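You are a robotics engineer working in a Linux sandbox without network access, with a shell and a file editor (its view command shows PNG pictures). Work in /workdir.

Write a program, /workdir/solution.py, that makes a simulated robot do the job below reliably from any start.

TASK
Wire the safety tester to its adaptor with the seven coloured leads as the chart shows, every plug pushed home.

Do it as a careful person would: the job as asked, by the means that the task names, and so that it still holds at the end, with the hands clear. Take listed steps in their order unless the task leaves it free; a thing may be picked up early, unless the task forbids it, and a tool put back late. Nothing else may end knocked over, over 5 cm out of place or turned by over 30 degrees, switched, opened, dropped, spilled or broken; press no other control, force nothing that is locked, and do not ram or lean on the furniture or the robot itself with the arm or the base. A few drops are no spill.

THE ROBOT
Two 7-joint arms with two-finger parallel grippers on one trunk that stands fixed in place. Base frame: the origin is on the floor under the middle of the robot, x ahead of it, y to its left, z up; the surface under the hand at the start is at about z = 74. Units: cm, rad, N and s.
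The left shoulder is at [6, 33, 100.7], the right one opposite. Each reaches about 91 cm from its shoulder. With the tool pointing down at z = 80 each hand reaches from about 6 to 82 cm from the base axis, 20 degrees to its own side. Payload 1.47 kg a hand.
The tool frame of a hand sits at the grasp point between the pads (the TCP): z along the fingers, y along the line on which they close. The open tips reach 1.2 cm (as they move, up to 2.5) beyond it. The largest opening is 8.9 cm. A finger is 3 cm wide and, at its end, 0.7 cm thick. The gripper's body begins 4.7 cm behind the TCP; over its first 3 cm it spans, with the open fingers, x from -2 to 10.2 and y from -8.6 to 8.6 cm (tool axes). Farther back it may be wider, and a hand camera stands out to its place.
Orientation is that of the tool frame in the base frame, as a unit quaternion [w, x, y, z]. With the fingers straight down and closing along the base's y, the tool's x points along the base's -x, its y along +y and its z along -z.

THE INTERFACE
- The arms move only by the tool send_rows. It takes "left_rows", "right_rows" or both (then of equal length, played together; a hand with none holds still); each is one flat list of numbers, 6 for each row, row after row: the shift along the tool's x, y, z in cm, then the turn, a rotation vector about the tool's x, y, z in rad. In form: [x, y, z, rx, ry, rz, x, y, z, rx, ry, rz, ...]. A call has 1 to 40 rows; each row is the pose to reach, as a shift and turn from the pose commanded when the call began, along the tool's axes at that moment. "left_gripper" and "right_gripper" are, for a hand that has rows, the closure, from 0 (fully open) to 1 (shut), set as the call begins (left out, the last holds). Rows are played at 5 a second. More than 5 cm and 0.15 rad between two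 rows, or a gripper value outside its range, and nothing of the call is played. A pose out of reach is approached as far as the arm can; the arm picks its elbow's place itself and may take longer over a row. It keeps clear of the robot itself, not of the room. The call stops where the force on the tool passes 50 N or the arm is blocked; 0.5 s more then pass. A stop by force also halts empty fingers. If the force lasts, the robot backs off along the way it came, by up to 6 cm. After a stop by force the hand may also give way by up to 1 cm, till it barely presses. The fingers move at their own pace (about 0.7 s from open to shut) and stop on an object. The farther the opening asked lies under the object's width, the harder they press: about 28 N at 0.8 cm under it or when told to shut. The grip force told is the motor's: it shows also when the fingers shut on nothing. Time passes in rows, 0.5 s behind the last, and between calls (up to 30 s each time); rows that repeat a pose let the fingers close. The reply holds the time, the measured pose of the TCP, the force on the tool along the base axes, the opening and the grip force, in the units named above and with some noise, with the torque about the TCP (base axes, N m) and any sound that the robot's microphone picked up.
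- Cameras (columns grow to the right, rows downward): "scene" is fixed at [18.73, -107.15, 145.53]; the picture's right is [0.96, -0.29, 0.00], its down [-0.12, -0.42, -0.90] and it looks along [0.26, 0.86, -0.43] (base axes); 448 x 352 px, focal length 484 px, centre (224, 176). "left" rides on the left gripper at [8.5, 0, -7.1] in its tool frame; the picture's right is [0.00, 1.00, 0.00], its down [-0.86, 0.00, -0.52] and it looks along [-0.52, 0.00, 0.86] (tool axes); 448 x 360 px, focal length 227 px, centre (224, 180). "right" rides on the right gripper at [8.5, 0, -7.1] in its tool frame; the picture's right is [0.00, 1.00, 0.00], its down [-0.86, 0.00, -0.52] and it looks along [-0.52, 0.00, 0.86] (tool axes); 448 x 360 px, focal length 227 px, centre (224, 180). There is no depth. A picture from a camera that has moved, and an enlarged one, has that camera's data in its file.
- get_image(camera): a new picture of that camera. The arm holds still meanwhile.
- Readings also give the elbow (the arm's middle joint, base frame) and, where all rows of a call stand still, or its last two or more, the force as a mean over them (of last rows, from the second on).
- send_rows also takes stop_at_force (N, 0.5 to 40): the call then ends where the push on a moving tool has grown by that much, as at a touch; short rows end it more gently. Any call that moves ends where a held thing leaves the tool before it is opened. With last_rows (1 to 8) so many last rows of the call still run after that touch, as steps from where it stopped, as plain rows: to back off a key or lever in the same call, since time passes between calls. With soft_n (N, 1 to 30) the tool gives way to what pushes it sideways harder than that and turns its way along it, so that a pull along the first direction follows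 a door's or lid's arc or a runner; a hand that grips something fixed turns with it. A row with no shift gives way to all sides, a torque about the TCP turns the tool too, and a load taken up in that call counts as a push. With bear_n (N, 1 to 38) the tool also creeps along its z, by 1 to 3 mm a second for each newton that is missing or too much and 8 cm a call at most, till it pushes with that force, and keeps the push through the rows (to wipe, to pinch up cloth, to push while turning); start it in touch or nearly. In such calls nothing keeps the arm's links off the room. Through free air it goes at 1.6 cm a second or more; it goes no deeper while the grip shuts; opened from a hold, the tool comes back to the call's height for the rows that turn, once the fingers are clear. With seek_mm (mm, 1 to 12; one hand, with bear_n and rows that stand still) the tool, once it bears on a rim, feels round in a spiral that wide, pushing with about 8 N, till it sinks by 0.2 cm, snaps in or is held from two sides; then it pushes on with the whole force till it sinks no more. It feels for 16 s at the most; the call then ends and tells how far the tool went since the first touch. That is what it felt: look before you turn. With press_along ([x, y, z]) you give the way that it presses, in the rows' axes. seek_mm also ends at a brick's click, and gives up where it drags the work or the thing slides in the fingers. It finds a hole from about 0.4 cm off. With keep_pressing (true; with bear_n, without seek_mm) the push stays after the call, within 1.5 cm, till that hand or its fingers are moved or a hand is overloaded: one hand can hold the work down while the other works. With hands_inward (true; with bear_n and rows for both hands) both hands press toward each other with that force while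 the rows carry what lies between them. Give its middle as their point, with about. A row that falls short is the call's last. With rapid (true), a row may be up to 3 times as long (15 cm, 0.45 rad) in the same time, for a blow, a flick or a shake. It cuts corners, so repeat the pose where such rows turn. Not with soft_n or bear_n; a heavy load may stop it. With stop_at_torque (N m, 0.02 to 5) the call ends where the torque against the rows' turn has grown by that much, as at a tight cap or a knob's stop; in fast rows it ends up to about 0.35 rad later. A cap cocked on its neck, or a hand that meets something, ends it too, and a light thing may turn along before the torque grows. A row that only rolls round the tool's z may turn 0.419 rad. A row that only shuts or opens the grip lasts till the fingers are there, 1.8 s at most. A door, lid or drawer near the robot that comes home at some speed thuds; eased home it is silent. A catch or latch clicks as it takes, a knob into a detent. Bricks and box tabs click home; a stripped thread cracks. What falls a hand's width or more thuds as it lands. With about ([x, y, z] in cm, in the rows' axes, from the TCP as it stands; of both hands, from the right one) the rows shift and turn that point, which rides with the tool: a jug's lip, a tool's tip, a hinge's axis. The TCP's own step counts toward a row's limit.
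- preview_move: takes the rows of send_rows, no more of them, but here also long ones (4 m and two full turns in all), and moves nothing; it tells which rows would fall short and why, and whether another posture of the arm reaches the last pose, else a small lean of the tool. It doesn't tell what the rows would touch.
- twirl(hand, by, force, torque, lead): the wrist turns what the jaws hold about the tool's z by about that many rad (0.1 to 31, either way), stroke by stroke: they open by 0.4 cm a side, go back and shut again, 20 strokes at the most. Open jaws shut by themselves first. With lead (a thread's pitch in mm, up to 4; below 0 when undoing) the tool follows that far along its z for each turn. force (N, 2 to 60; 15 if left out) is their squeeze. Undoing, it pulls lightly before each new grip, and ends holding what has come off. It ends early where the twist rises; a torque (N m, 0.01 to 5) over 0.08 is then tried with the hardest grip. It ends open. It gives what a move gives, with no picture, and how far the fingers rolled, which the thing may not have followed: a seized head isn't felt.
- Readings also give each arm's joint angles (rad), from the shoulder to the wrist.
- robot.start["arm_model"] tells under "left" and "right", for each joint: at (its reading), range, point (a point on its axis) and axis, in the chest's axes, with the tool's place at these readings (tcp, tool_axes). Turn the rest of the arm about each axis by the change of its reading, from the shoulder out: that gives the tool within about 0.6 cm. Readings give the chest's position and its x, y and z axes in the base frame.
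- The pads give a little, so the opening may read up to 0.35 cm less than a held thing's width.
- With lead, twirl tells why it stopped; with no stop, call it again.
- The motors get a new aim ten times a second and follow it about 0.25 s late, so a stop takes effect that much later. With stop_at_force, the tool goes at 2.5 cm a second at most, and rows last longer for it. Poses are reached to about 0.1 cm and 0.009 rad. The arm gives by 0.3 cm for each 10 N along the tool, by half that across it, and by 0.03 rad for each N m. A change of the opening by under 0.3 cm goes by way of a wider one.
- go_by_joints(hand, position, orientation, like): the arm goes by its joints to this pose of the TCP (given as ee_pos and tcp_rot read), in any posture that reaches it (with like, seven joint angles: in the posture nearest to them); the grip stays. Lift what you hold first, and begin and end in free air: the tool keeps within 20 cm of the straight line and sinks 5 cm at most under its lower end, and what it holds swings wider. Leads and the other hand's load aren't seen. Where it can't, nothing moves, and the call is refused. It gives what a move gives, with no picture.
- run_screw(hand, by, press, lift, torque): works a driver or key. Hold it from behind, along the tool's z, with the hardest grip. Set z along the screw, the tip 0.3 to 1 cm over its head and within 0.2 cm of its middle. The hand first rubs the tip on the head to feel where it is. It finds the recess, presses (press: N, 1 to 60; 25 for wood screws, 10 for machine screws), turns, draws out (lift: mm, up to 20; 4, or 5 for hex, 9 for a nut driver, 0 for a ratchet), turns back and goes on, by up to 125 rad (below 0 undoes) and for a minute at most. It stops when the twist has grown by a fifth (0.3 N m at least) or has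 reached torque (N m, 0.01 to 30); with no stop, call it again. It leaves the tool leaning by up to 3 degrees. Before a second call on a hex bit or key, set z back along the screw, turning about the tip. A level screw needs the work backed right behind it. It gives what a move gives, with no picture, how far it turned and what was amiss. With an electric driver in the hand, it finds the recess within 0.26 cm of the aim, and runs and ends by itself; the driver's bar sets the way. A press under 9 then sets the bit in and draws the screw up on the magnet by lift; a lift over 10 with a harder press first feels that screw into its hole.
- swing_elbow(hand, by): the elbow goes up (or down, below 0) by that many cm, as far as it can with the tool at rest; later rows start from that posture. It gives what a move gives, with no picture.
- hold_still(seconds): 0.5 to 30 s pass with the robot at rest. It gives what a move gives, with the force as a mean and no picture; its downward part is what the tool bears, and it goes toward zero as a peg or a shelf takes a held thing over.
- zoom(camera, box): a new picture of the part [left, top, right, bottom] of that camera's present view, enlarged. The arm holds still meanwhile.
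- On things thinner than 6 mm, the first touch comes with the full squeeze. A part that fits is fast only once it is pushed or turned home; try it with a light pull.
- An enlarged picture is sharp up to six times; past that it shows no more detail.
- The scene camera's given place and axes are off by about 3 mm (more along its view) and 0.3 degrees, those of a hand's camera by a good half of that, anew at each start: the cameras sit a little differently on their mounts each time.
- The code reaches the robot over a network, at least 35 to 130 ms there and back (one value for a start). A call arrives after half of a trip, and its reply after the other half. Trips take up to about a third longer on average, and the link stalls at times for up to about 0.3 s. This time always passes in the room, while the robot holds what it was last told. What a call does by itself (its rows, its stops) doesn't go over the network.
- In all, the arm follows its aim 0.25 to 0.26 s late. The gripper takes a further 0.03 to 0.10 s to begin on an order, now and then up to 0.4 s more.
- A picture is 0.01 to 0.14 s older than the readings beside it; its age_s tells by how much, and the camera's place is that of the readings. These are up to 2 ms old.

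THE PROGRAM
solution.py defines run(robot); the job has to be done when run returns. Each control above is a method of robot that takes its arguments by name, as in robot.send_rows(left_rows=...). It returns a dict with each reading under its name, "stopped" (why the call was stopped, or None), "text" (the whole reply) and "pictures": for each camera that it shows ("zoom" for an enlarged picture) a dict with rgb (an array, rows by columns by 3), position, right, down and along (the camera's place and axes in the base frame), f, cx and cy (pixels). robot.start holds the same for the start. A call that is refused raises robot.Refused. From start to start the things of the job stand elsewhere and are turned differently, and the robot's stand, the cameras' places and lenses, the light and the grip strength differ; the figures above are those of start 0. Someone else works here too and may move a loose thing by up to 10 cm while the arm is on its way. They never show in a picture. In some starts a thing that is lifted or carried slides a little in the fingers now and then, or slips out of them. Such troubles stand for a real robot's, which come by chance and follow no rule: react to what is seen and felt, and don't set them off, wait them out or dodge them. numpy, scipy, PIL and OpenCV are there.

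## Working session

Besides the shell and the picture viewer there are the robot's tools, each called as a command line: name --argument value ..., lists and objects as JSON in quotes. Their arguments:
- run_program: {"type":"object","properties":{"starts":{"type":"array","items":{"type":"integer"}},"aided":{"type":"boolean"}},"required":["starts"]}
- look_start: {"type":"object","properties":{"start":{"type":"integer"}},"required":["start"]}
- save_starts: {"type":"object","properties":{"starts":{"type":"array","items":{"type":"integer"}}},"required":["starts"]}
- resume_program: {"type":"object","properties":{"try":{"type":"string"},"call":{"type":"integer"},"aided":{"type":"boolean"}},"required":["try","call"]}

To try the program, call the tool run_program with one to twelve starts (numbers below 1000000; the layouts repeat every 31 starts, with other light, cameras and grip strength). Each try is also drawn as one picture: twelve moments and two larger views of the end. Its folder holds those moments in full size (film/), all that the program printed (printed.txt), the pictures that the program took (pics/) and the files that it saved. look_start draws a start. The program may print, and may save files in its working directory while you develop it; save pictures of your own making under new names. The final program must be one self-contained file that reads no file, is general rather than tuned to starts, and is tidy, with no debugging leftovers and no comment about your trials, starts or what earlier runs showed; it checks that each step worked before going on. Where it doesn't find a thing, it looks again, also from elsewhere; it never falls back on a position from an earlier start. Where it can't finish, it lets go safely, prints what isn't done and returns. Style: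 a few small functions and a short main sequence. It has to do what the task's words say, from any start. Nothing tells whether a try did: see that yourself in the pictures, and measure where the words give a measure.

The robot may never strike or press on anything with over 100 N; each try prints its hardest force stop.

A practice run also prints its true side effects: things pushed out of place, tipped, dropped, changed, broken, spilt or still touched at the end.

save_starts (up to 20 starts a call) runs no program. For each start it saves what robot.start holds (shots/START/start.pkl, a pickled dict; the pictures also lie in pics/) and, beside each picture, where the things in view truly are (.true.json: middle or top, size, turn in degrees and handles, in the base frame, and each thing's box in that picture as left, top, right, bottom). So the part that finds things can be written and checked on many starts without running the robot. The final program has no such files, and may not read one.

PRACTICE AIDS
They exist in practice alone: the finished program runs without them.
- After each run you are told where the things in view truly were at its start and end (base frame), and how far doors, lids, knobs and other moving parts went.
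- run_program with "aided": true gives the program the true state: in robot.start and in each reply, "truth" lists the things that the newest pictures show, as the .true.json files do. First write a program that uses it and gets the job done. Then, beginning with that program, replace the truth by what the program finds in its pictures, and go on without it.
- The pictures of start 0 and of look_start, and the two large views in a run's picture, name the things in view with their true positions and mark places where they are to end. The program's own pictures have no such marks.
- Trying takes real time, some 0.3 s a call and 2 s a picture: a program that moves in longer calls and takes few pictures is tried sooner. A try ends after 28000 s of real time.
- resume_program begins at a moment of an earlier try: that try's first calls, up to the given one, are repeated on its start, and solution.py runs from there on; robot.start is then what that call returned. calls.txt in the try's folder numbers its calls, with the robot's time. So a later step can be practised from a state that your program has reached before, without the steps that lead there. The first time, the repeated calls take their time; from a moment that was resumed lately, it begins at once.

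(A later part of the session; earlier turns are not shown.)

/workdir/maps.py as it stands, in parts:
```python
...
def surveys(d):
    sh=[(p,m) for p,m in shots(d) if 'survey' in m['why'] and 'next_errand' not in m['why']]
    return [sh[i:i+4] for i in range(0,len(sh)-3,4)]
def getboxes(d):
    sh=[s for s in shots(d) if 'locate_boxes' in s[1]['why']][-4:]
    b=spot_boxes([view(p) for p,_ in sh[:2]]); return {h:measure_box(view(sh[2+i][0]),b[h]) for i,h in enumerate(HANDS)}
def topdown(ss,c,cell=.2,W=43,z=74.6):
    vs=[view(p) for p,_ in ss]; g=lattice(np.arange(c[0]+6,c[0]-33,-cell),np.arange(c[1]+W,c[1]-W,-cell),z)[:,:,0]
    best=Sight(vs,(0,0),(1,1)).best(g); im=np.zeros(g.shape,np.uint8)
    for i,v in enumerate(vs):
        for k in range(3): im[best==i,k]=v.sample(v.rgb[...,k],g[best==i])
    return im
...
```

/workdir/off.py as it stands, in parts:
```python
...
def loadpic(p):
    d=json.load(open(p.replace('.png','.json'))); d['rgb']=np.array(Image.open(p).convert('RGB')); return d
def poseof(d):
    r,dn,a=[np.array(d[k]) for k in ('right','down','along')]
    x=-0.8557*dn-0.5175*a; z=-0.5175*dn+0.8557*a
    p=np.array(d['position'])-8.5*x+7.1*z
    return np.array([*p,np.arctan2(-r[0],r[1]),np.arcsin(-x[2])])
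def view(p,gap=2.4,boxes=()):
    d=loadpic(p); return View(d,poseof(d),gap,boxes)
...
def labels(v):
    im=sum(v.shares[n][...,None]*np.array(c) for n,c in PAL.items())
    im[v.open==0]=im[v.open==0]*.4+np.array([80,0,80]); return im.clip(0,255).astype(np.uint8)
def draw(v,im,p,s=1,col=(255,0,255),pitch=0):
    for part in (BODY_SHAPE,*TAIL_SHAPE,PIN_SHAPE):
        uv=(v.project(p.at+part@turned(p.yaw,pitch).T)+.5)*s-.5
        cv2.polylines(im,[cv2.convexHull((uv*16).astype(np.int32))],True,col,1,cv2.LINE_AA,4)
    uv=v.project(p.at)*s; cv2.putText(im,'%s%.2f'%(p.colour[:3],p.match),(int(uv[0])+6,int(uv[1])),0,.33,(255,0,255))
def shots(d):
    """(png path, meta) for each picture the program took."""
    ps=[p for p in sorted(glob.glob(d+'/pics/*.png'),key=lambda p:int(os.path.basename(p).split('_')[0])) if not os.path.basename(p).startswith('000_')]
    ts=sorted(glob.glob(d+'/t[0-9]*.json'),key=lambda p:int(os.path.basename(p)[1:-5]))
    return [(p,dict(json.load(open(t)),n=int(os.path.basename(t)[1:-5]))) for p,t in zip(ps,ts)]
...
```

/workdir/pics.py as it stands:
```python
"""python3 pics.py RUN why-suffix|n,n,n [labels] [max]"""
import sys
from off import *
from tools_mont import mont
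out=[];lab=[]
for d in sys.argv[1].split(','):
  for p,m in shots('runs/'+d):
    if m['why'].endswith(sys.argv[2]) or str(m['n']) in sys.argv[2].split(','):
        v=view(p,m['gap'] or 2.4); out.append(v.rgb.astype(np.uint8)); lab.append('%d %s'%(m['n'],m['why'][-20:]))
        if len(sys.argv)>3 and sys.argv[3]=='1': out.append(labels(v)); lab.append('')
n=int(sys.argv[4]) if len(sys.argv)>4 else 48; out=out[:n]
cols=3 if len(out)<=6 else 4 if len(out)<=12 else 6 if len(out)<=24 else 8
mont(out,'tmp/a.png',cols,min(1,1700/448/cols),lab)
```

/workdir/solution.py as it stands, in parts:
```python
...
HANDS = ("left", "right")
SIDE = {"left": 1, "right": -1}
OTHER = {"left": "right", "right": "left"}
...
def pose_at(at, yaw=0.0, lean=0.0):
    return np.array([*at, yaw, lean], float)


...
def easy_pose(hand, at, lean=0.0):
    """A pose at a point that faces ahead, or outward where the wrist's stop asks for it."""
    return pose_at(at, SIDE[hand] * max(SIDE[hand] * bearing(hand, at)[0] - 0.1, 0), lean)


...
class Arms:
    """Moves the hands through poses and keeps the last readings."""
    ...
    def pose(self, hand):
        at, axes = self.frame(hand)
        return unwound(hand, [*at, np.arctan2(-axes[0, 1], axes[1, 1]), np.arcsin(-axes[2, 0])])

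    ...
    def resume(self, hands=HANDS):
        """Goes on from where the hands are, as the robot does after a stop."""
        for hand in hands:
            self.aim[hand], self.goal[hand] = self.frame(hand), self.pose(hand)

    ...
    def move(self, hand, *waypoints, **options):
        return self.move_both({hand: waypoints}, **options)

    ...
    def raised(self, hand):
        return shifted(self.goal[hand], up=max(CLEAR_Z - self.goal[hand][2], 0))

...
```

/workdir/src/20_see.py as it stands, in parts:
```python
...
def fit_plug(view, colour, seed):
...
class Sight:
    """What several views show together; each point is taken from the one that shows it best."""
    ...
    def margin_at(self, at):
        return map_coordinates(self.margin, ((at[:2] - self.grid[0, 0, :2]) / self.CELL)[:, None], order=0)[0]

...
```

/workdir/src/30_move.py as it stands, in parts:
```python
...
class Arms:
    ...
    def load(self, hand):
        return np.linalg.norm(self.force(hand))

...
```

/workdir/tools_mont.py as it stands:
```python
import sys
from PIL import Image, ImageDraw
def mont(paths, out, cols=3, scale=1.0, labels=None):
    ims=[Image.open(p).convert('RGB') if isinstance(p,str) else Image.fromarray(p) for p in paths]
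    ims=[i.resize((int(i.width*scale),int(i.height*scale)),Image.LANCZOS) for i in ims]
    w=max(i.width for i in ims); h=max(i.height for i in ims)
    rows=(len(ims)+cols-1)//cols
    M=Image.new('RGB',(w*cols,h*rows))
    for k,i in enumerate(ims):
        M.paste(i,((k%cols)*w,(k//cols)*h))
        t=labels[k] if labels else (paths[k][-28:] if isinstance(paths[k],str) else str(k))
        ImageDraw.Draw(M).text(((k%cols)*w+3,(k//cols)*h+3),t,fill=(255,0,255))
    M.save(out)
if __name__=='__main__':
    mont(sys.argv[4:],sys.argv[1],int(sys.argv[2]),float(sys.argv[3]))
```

```bash
cd /workdir && python3 - <<'EOF'
from off import *
from maps import *
out=[];lab=[]
for r,ks in (('3',(0,2,4,6,12,15,16,18)),('46',(0,2,5,8,10,14,19,23)),('18',(0,9,13,14,19,20,28,32)),('21',(0,5,6,9,16,17,25,26))):
    d='runs/011_start'+r; b=getboxes(d); c=(b['left'].middle+b['right'].middle)/2; S=surveys(d)
    for k in ks: out.append(topdown(S[k],c)); lab.append('s%s %d'%(r,k))
mont(out,'tmp/a.png',4,1,lab)
EOF
python3 - <<'EOF'
import pickle,numpy as np
np.set_printoptions(precision=2,suppress=True,linewidth=200)
s=pickle.load(open('/workdir/shots/0/start.pkl','rb'))
for h in ('left','right'):
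  m=s['arm_model'][h]
  for i in range(7): print(h,i+1,m['at'][i],m['range'][i],m['point'][i],m['axis'][i])
EOF
grep -n "joint angles" runs/011_start0/calls.txt | head -2; head -c 600 runs/011_start0/calls.txt
```

```text
left 1 1.11108 [-3.05433, 3.05433] [6.0, 33.0, 0.0] [0.0, 0.0, -1.0]
left 2 -0.57509 [-2.02458, 2.05949] [6.0, 33.0, 0.0] [0.8961, 0.4438, 0.0]
left 3 -0.42534 [-3.05433, 3.05433] [-1.07, 47.28, 24.59] [0.2414, -0.4874, -0.8391]
left 4 2.02092 [-0.05236, 3.15905] [2.65, 44.65, 27.19] [0.6626, 0.7146, -0.2245]
left 5 -0.22707 [-3.05433, 3.05433] [28.82, 23.62, 37.49] [-0.7434, 0.6639, -0.0809]
left 6 1.65178 [-1.65806, 3.10669] [28.82, 23.62, 37.49] [0.6661, 0.7458, -0.0001]
left 7 -2.41274 [-3.05433, 3.05433] [34.49, 18.55, 27.79] [0.0, 0.0, 1.0]
right 1 0.99239 [-3.05433, 3.05433] [6.0, -33.0, 0.0] [0.0, 0.0, 1.0]
right 2 -0.33336 [-2.02458, 2.05949] [6.0, -33.0, 0.0] [-0.8373, 0.5467, 0.0]
right 3 -0.31922 [-3.05433, 3.05433] [0.76, -41.03, 27.69] [-0.1789, -0.274, 0.9449]
right 4 2.06769 [-0.05236, 3.15905] [4.71, -37.99, 29.32] [-0.6329, 0.7674, 0.1027]
right 5 -0.1042 [-3.05433, 3.05433] [31.88, -15.78, 30.83] [0.7475, 0.6402, -0.1773]
right 6 1.39295 [-1.65806, 3.10669] [31.88, -15.78, 30.83] [-0.6504, 0.7596, 0.0004]
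right 7 -2.43334 [-3.05433, 3.05433] [37.65, -10.84, 21.13] [-0.0006, 0.0, -1.0]
1 1.6 s send_rows
2 1.6 s zoom
3 1.8 s zoom
4 3.0 s send_rows
5 3.1 s zoom
6 5.1 s send_rows
7 5.2 s zoom
8 8.0 s send_rows
9 8.1 s zoom
10 8.1 s zoom
11 8.2 s zoom
12 8.3 s zoom
13 12.5 s send_rows
14 12.5 s zoom
15 14.5 s send_rows
16 15.4 s send_rows
17 15.5 s zoom
18 17.0 s send_rows
19 19.9 s send_rows
20 20.7 s send_rows
21 31.5 s send_rows
22 31.5 s zoom
23 32.9 s send_rows
24 35.9 s send_rows
25 37.6 s send_rows
26 40.0 s send_rows
27 40.1 s zoom
28 40.2 s zoom
29 40.2 s zoom
30 40.3 s zoom
31 43.6 s send_rows
32 43.7 s zoom
33 45.3 s send_rows
34 46.2 s send_rows
35 46.3 s zoom
36 47.
```

View /workdir/tmp/a.png

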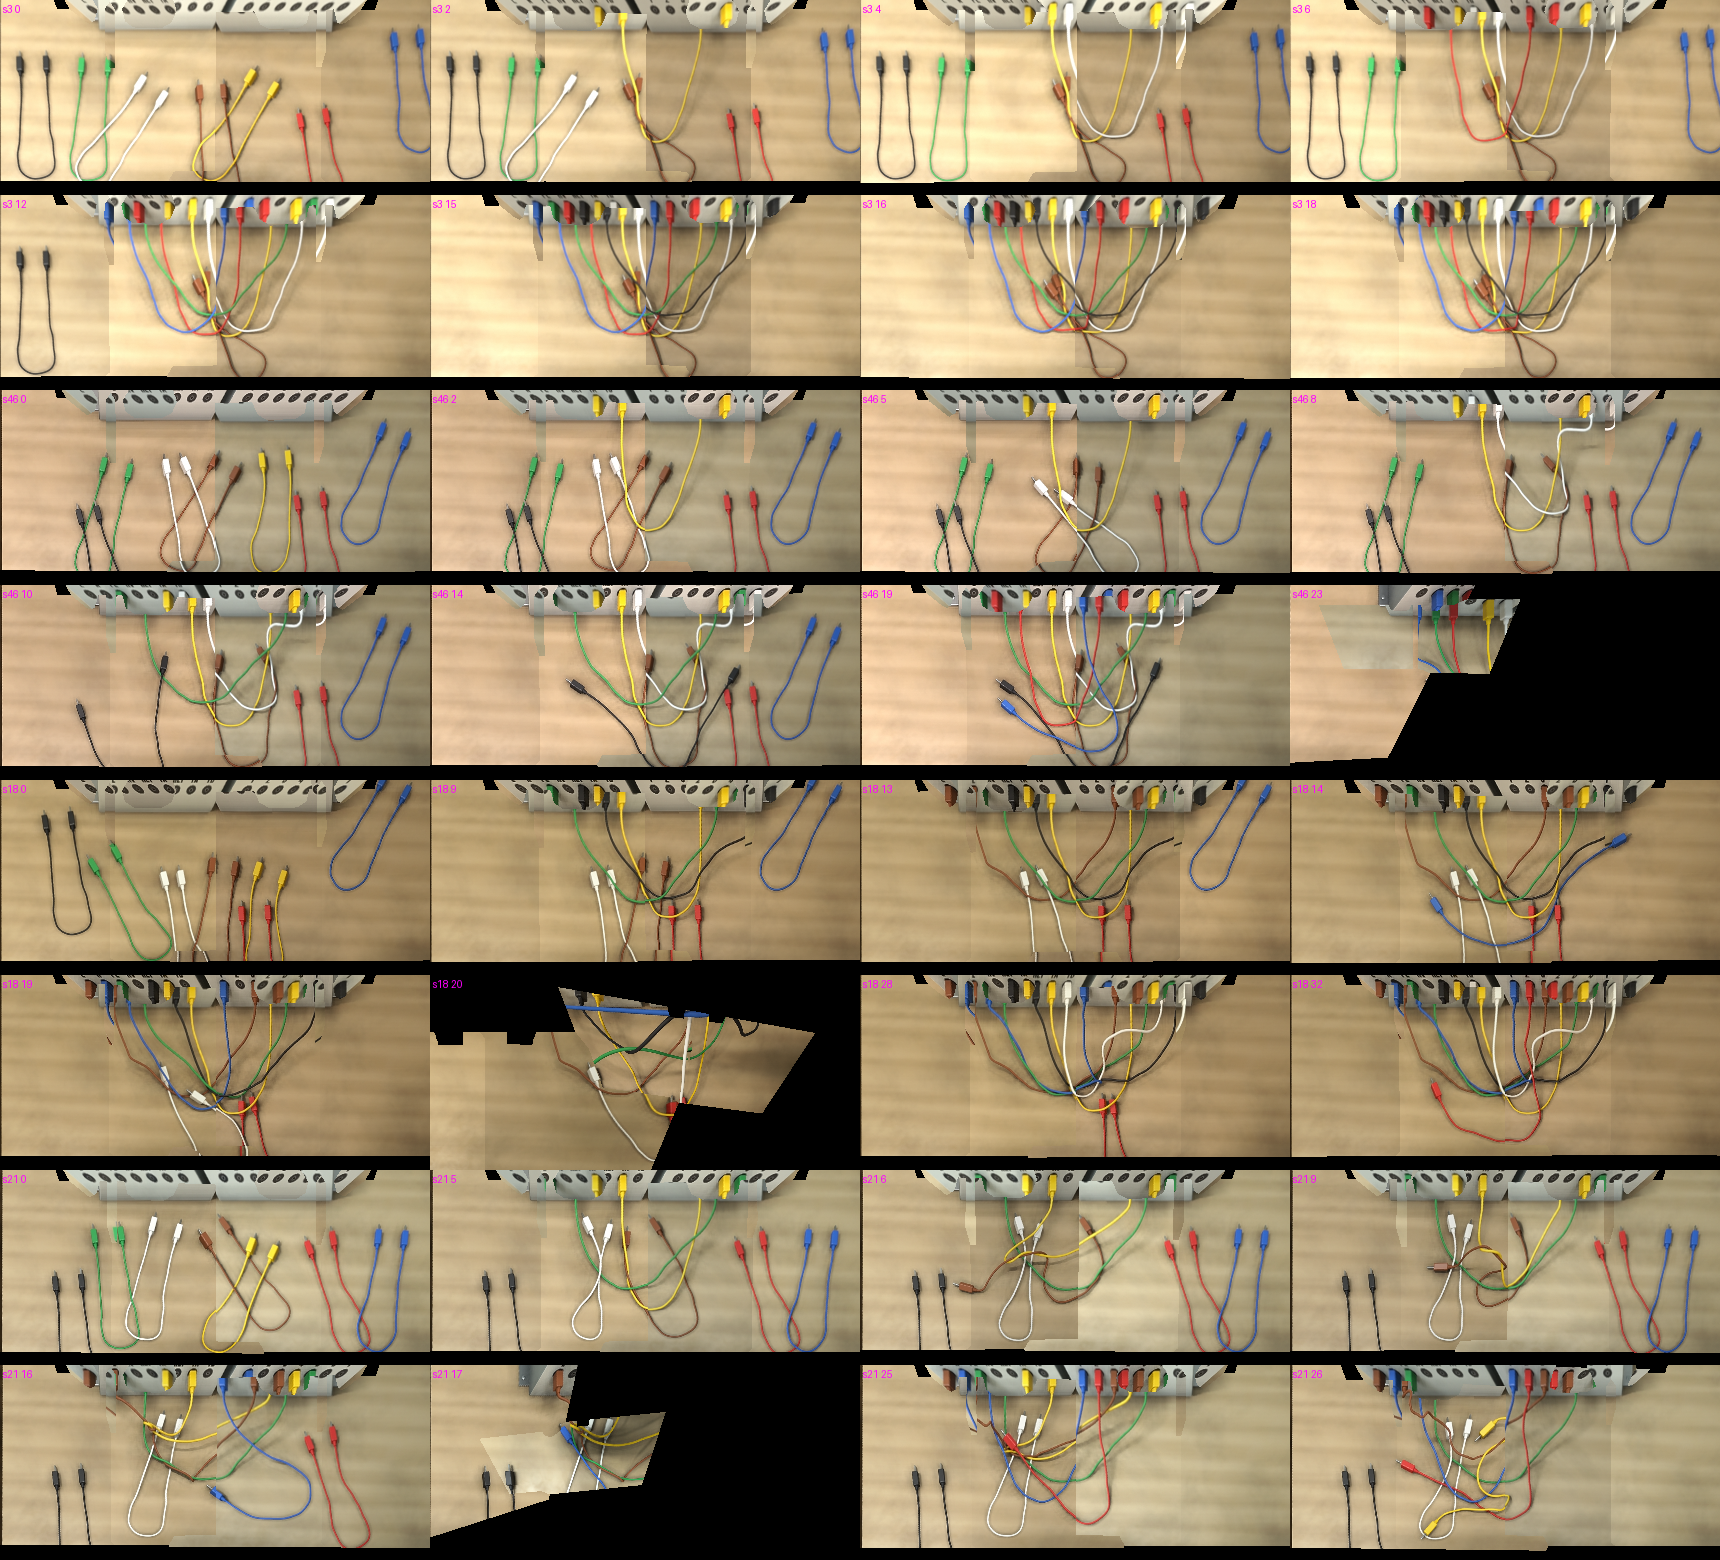

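```bash
cd /workdir && cat > creep.py <<'EOF'
import sys,json,glob,os,numpy as np
for d in sys.argv[1:]:
    H={}
    for f in sorted(glob.glob('runs/'+d+'/t[0-9]*.json'),key=lambda p:int(os.path.basename(p)[1:-5])):
        for e in json.load(open(f))['truth'] or []:
            if 'plug' in e['name'] and abs(e['centre'][2]-78.5)<.25 and abs(e['tilt']-90)<6 and min(abs(e['centre'][0]-x) for x in (53.5,58.5,63.5,68.5))<1:
                h=H.setdefault((e['name'].split()[0],round(e['centre'][1]/2.8+.07)),[])
                if not h or abs(h[-1][1]-e['centre'][0])>.01: h.append((int(os.path.basename(f)[1:-5]),e['centre'][0]))
    top=max(x for h in H.values() for _,x in h)
    print(d,top,{k:h[:7] for k,h in H.items() if min(x for _,x in h)<top-.15})
EOF
python3 creep.py 011_start{0,21,25,46,18,3} 010_start13; sed -n '/^186 /,/^192 /p' runs/011_start46/log.txt | cut -c1-260
cp src/50_job.py tmp/job_keep.py; cat src/[0-9]*.py > solution.py; cat >> solution.py <<'EOF'
np.set_printoptions(precision=2, suppress=True, linewidth=200)
def run(robot):
    arms=Arms(robot)
    def show(tag,h):
        t=[l for l in arms.reading['text'].split('\n') if 'out of reach' in l or 'stopped' in l]
        print(tag,h[0],arms.pose(h),np.array(arms.reading[h+'_joint angles']),np.array(arms.reading[h+'_elbow']).round(),[x[50:130] for x in t] or '')
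    for h in HANDS:
        show('start',h)
        try:
            arms.reading=robot.go_by_joints(hand=h,position=[45,SIDE[h]*22,105],orientation=[0,0,1,0],like=[-0.9,0.35,1.1,1.9,-0.3,1.3,-2.6]); arms.resume([h])
        except robot.Refused as e: print(e)
        show('joints',h)
    for h in HANDS:
        s=SIDE[h]; o=OTHER[h]
        arms.move(o,easy_pose(o,(35,-s*52,110),0.2))
        for at,yaw in (((54,-16),0),((42,-13),0),((35,-8),0),((35,-8),-1.0),((30,0),.5),((45,-20),-.6),((60,-4),0),((28,25),0),((45,-14),1.5),((25,40),1)):
            arms.move(h,arms.raised(h),easy_pose(h,(26,s*17,110),0.2)); 
            if at[0] in (54,25,60): show('  survey',h)
            arms.move(h,pose_at((at[0],s*at[1],100),s*yaw),pose_at((at[0],s*at[1],92 if at[0]>50 else 80),s*yaw)); show(str((at,yaw)),h)
        arms.move(h,arms.raised(h),easy_pose(h,(30,s*30,110),0.2))
EOF
```

```text
011_start0 63.6 {('red', 0): [(694, 63.1)]}
011_start21 58.6 {('brown', 6): [(225, 58.6), (283, 58.4), (340, 58.6)], ('blue', 5): [(283, 58.2), (325, 58.6), (728, 58.5)], ('red', 3): [(354, 57.6), (373, 57.7), (444, 58.6)]}
011_start25 63.6 {('brown', -1): [(38, 63.6), (1023, 63.2)]}
011_start46 68.6 {('black', -2): [(149, 68.1), (458, 68.2)]}
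011_start18 68.6 {('black', 2): [(68, 68.6), (233, 68.4)], ('green', -7): [(127, 68.4), (148, 68.6)], ('blue', 5): [(248, 68.6), (330, 68.3)], ('blue', 4): [(325, 68.4)], ('red', 3): [(479, 67.7), (530, 68.6)]}
011_start3 68.6 {}
010_start13 68.6 {}
186 zoom {'camera': 'right', 'box': [218, 45, 418, 205]} complete>step>survey>ask
   # loose bro(60,-16 -0.2 m0.8) blu(66,-53 -0.4 m0.9) blu(67,-48 -0.4 m0.9) red(53,-32 0.2 m0.9) red(54,-37 0.2 m0.9) bla(58,-33 -0.6 m0.8) bla(55,-1 1.0 m0.8)
   # advance black left [55.4 -1.5 74.6] 0.98 ready True ['left'] ['right', 'left'] stalls 5 fails 2
   # draw_out black 8 ('right', array([51.24, -7.47, 76.55,  0.86,  0.  ]), 7, 0) [ 47.39 -11.74  77.55   0.91   0.  ]
187 t281.1 r567(2.7) e>step>fetch>draw_out>hover>approach>ask send n9  l [40.83, 22.55, 110.1] y0.00 F[0.3, -0.6, -0.5] g2.38 j7 -2.83 | r [51.11, -7.27, 86.35] y0.86 F[0.8, -0.3, 0.6] g2.40 j7 -2.93 
188 zoom {'camera': 'right', 'box': [112, 60, 336, 240]} te>step>fetch>draw_out>hover>inspect>ask
189 t282.9 r570(2.4) omplete>step>fetch>draw_out>close_on>ask send n4  r [51.18, -7.39, 76.52] y0.86 F[-0.6, -0.8, 1.4] g2.40 j7 -2.85 ['stopped in row 4 (right hand): the force on the tool passed its limit at 50 N (the readings are from after the stop); the c
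   # close_on gap 2.40 [-0.6 -0.8  1.4]
   # towed False evidence 0.99 [51.18 -7.39 76.52  0.86 -0.  ] stopped in row 4 (right hand): the force on the tool passed its limit at 50 N (the readings are from after the stop); the commanded pose is now the measured one
190 t284.6 r571(1.4) complete>step>fetch>draw_out>let_go>ask send n5  r [51.27, -7.35, 90.9] y0.86 F[-1.0, -0.1, -0.9] g2.40 j7 -3.00 
191 t287.0 r573(1.6) complete>step>survey>ask send n9  l [40.9, 6.05, 109.95] y0.00 F[0.3, -0.3, -0.1] g2.38 j7 -2.46 | r [40.78, -35.85, 110.06] y0.00 F[0.4, 0.9, -0.1] g2.40 j7 -2.56 
192 zoom {'camera': 'left', 'box': [30, 45, 230, 205]} complete>step>survey>ask
```

run_program --starts '[3]' --aided true

```text
start 3: the program ran to its end; ended at 151 s after 46 calls; force stops 0; side effects: none; picture: runs/012_start3/film.png
truly, at the start (base frame, cm): brown test lead middle [44.0, 4.6, 74.3]; brown test plug middle [57.1, 8.5, 74.6], turned -86.0 degrees; brown test plug middle [57.5, 3.3, 74.6], turned -86.0 degrees; blue test lead middle [54.8, -34.9, 74.2]; blue test plug middle [67.7, -30.6, 74.6], turned -83.0 degrees; blue test plug middle [68.3, -35.7, 74.6], turned -83.0 degrees; green test lead middle [49.1, 30.0, 74.2]; green test plug middle [62.4, 31.6, 74.6], turned -95.0 degrees; green test plug middle [62.4, 26.4, 74.6], turned -94.0 degrees; red test lead middle [39.1, -16.9, 74.2]; red test plug middle [51.7, -11.9, 74.6], turned -79.0 degrees; red test plug middle [52.7, -17.0, 74.6], turned -79.0 degrees; black test lead middle [49.4, 40.9, 74.2]; black test plug middle [62.7, 43.8, 74.6], turned -89.0 degrees; black test plug middle [62.8, 38.6, 74.6], turned -89.0 degrees; yellow test lead middle [47.9, 2.7, 74.4]
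truly, at the end (base frame, cm): brown test lead middle [44.0, 4.6, 74.3]; brown test plug middle [57.1, 8.5, 74.6], turned -86.0 degrees; brown test plug middle [57.5, 3.3, 74.6], turned -86.0 degrees; blue test lead middle [54.8, -34.9, 74.2]; blue test plug middle [67.7, -30.6, 74.6], turned -83.0 degrees; blue test plug middle [68.3, -35.7, 74.6], turned -83.0 degrees; green test lead middle [49.1, 30.0, 74.2]; green test plug middle [62.4, 31.6, 74.6], turned -95.0 degrees; green test plug middle [62.4, 26.4, 74.6], turned -94.0 degrees; red test lead middle [39.1, -16.9, 74.2]; red test plug middle [51.7, -11.9, 74.6], turned -79.0 degrees; red test plug middle [52.7, -17.0, 74.6], turned -79.0 degrees; black test lead middle [49.4, 40.9, 74.2]; black test plug middle [62.7, 43.8, 74.6], turned -89.0 degrees; black test plug middle [62.8, 38.6, 74.6], turned -89.0 degrees; yellow test lead middle [47.9, 2.7, 74.4]
 ] [ 2.91 -1.24 -1.66  2.   -1.29  1.36 -2.41] [ 34.  34. 110.] 
((30, 0), 0.5) l [30.06 -0.27 80.06  0.5   0.01] [ 2.7  -0.59 -1.76  2.4  -0.85  0.82 -1.08] [ 23.  36. 124.] 
((45, -20), -0.6) l [ 45.16 -19.99  79.91  -0.59   0.  ] [ 0.67  0.87  0.39  1.3  -0.35  1.03 -2.62] [ 25.  15. 116.] 
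  survey l [ 25.72  17.09 109.74   0.     0.2 ] [ 0.41 -0.93  0.22  2.41  0.07  1.48 -2.58] [-13.  40. 122.] 
((60, -4), 0) l [60.24 -3.93 92.07  0.01  0.  ] [ 0.41  0.72  0.3   1.17 -0.21  1.28 -2.43] [ 27.  22. 119.] 
((28, 25), 0) l [28.02 24.81 79.96  0.    0.  ] [ 0.34 -0.5   0.03  3.06  0.03  0.58 -2.8 ] [ -3.  36. 129.] 
((45, -14), 1.5) l [ 45.13 -13.97  79.77   1.5   -0.  ] [ 0.41  0.77  0.59  1.58 -0.5   0.95 -0.47] [ 26.  21. 119.] 
  survey l [ 25.93  17.21 109.53   0.     0.2 ] [ 0.34 -0.95  0.26  2.42  0.12  1.48 -2.63] [-14.  39. 122.] 
((25, 40), 1) l [24.99 40.   79.78  1.01  0.  ] [-0.21 -0.7  -0.24  3.16 -0.25  0.68 -2.34] [ -9.  31. 127.] 
  survey r [ 25.87 -16.89 109.86  -0.     0.2 ] [ 0.42 -0.92  0.22  2.4   0.07  1.48 -2.57] [-13. -40. 123.] 
((54, -16), 0) r [ 53.42  15.53 100.37   0.     0.  ] [ 0.73  1.04  0.34  0.36 -0.3   1.76 -2.29] [ 25. -13. 111.] ['arm can: row 10 (row 10: the arm is stretched; short by 0.8 cm and 0.0 rad)']
((42, -13), 0) r [42.07 12.86 79.72  0.    0.  ] [ 0.51  0.64  0.47  1.73 -0.37  0.86 -2.  ] [ 24. -21. 121.] 
((35, -8), 0) r [35.26  7.99 79.66  0.01  0.  ] [ 0.44  0.42  0.53  2.1  -0.32  0.7  -1.97] [ 20. -24. 126.] 
((35, -8), -1.0) r [35.1   7.9  79.86  1.01 -0.  ] [ 2.93 -1.09 -1.75  2.01 -1.19  1.23 -2.45] [ 33. -34. 114.] 
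((30, 0), 0.5) r [29.85 -0.05 79.87 -0.5   0.  ] [ 2.81 -0.35 -1.89  2.45 -0.57  0.66 -1.28] [ 19. -32. 127.] 
((45, -20), -0.6) r [44.83 19.79 79.76  0.61  0.  ] [ 0.67  0.86  0.39  1.32 -0.34  1.02 -2.63] [ 25. -16. 116.] 
  survey r [ 26.23 -17.17 109.96   0.     0.21] [ 0.39 -0.93  0.22  2.4   0.08  1.47 -2.6 ] [-13. -40. 122.] 
((60, -4), 0) r [60.16  4.11 91.84  0.   -0.  ] [ 0.42  0.73  0.3   1.16 -0.21  1.28 -2.44] [ 27. -22. 119.] 
((28, 25), 0) r [ 27.9  -25.35  79.77   0.01  -0.01] [ 0.34 -0.5  -0.01  3.06 -0.01  0.58 -2.81] [ -3. -36. 129.] 
((45, -14), 1.5) r [44.96 13.84 79.8  -1.5   0.  ] [ 0.41  0.76  0.59  1.59 -0.49  0.95 -0.47] [ 26. -21. 119.] 
  survey r [ 26.03 -17.08 109.93   0.     0.2 ] [ 0.34 -0.93  0.26  2.4   0.11  1.48 -2.63] [-14. -39. 122.] 
((25, 40), 1) r [ 25.25 -40.35  79.71  -1.    -0.  ] [-0.2  -0.67 -0.26  3.15 -0.27  0.66 -2.34] [ -8. -32. 127.]
```

```bash
cd /workdir && head -14 runs/012_start3/printed.txt | cut -c1-220; python3 pics.py 011_start46 188 0; cat runs/011_start46/t188.json | python3 -c "
import json,sys
for e in json.load(sys.stdin)['truth']:
    if 'plug' in e['name']: print(e['name'],e['centre'],e['yaw'])"
```

```text
start l [ 42.36  32.53 107.24  -0.    -0.  ] [-1.01 -0.6   0.76  2.1   0.4   1.51  2.76] [  2.  20. 127.] 
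joints l [ 44.97  22.   105.05   0.    -0.  ] [-0.27 -0.29  0.47  2.06  0.14  1.34 -2.99] [  3.  30. 130.] 
start r [ 37.83 -10.16 108.86   0.    -0.  ] [ 0.93 -0.3  -0.26  1.99 -0.08  1.45 -2.45] [  5. -37. 130.] 
joints r [ 45.   -21.99 105.03  -0.    -0.  ] [-0.28 -0.29  0.48  2.06  0.14  1.34 -2.98] [  3. -30. 130.] 
  survey l [ 26.01  16.89 109.99  -0.     0.2 ] [ 0.15 -0.98  0.36  2.39  0.21  1.51 -2.76] [-15.  34. 121.] 
((54, -16), 0) l [ 53.38 -15.5   99.9   -0.01   0.  ] [ 0.69  1.06  0.6   0.36 -0.53  1.78 -2.25] [ 25.  13. 111.] ['rm can: row 10 (row 10: the arm is stretched; short by 0.8 cm and 0.0 rad)']
((42, -13), 0) l [ 42.15 -12.91  80.04   0.     0.  ] [ 0.4   0.68  0.6   1.72 -0.48  0.89 -1.94] [ 25.  22. 121.] 
((35, -8), 0) l [34.98 -8.1  80.06  0.01  0.01] [ 0.29  0.45  0.69  2.09 -0.43  0.74 -1.87] [ 21.  25. 125.] 
((35, -8), -1.0) l [35.22 -7.92 80.07 -0.99  0.  ] [ 2.91 -1.24 -1.66  2.   -1.29  1.36 -2.41] [ 34.  34. 110.] 
((30, 0), 0.5) l [30.06 -0.27 80.06  0.5   0.01] [ 2.7  -0.59 -1.76  2.4  -0.85  0.82 -1.08] [ 23.  36. 124.] 
((45, -20), -0.6) l [ 45.16 -19.99  79.91  -0.59   0.  ] [ 0.67  0.87  0.39  1.3  -0.35  1.03 -2.62] [ 25.  15. 116.] 
  survey l [ 25.72  17.09 109.74   0.     0.2 ] [ 0.41 -0.93  0.22  2.41  0.07  1.48 -2.58] [-13.  40. 122.] 
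((60, -4), 0) l [60.24 -3.93 92.07  0.01  0.  ] [ 0.41  0.72  0.3   1.17 -0.21  1.28 -2.43] [ 27.  22. 119.] 
((28, 25), 0) l [28.02 24.81 79.96  0.    0.  ] [ 0.34 -0.5   0.03  3.06  0.03  0.58 -2.8 ] [ -3.  36. 129.] 
brown test plug [60.4, -15.9, 74.6] -101.0
brown test plug [61.9, -24.4, 74.6] -58.0
blue test plug [67.6, -48.1, 74.6] -111.0
blue test plug [65.8, -53.0, 74.6] -111.0
green test plug [68.6, -0.2, 78.5] -89.0
green test plug [68.6, -29.8, 78.5] -90.0
red test plug [53.5, -31.4, 74.6] -80.0
red test plug [54.1, -36.5, 74.6] -81.0
black test plug [55.3, -1.1, 74.6] -34.0
black test plug [57.7, -32.8, 74.8] -118.0
```

```bash
cd /workdir && cp tmp/job_keep.py src/50_job.py && cat > t8.py <<'EOF'
from off import *
from tools_mont import mont
import sys
out=[];lab=[]
for r in sys.argv[1:]:
    d='runs/'+r; L=open(d+'/log.txt').read().split('\n'); sh={m['n']:(p,m) for p,m in shots(d)}; seen=set()
    for i,l in enumerate(L):
        if '# moved' in l:
            n=int(L[i-1].split()[0]); a=next(x for x in L[i::-1] if '# advance' in x); col=a.split()[2]; at=np.array([float(x) for x in a[a.index('[')+1:a.index(']')].split()])
            key=(col,round(at[0]/3),round(at[1]/3))
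            if key in seen: continue
            seen.add(key); p,m=sh[n]; v=view(p,m['gap']); s=Sight([v],at[:2]-12,at[:2]+12); im=v.rgb.astype(np.uint8).copy()
            f=fit_plug(v,col,at); draw(v,im,f); out+=[im,labels(v)]; lab+=['%s %d %s'%(r[4:],n,col),'bench %d pose %s'%(s.margin_at(at),poseof(loadpic(p)).round(1))]
mont(out[:24],'tmp/a.png',6,0.62,lab)
EOF
python3 t8.py 011_start46 011_start21 011_start18 011_start3
```

```text
(no output)
```

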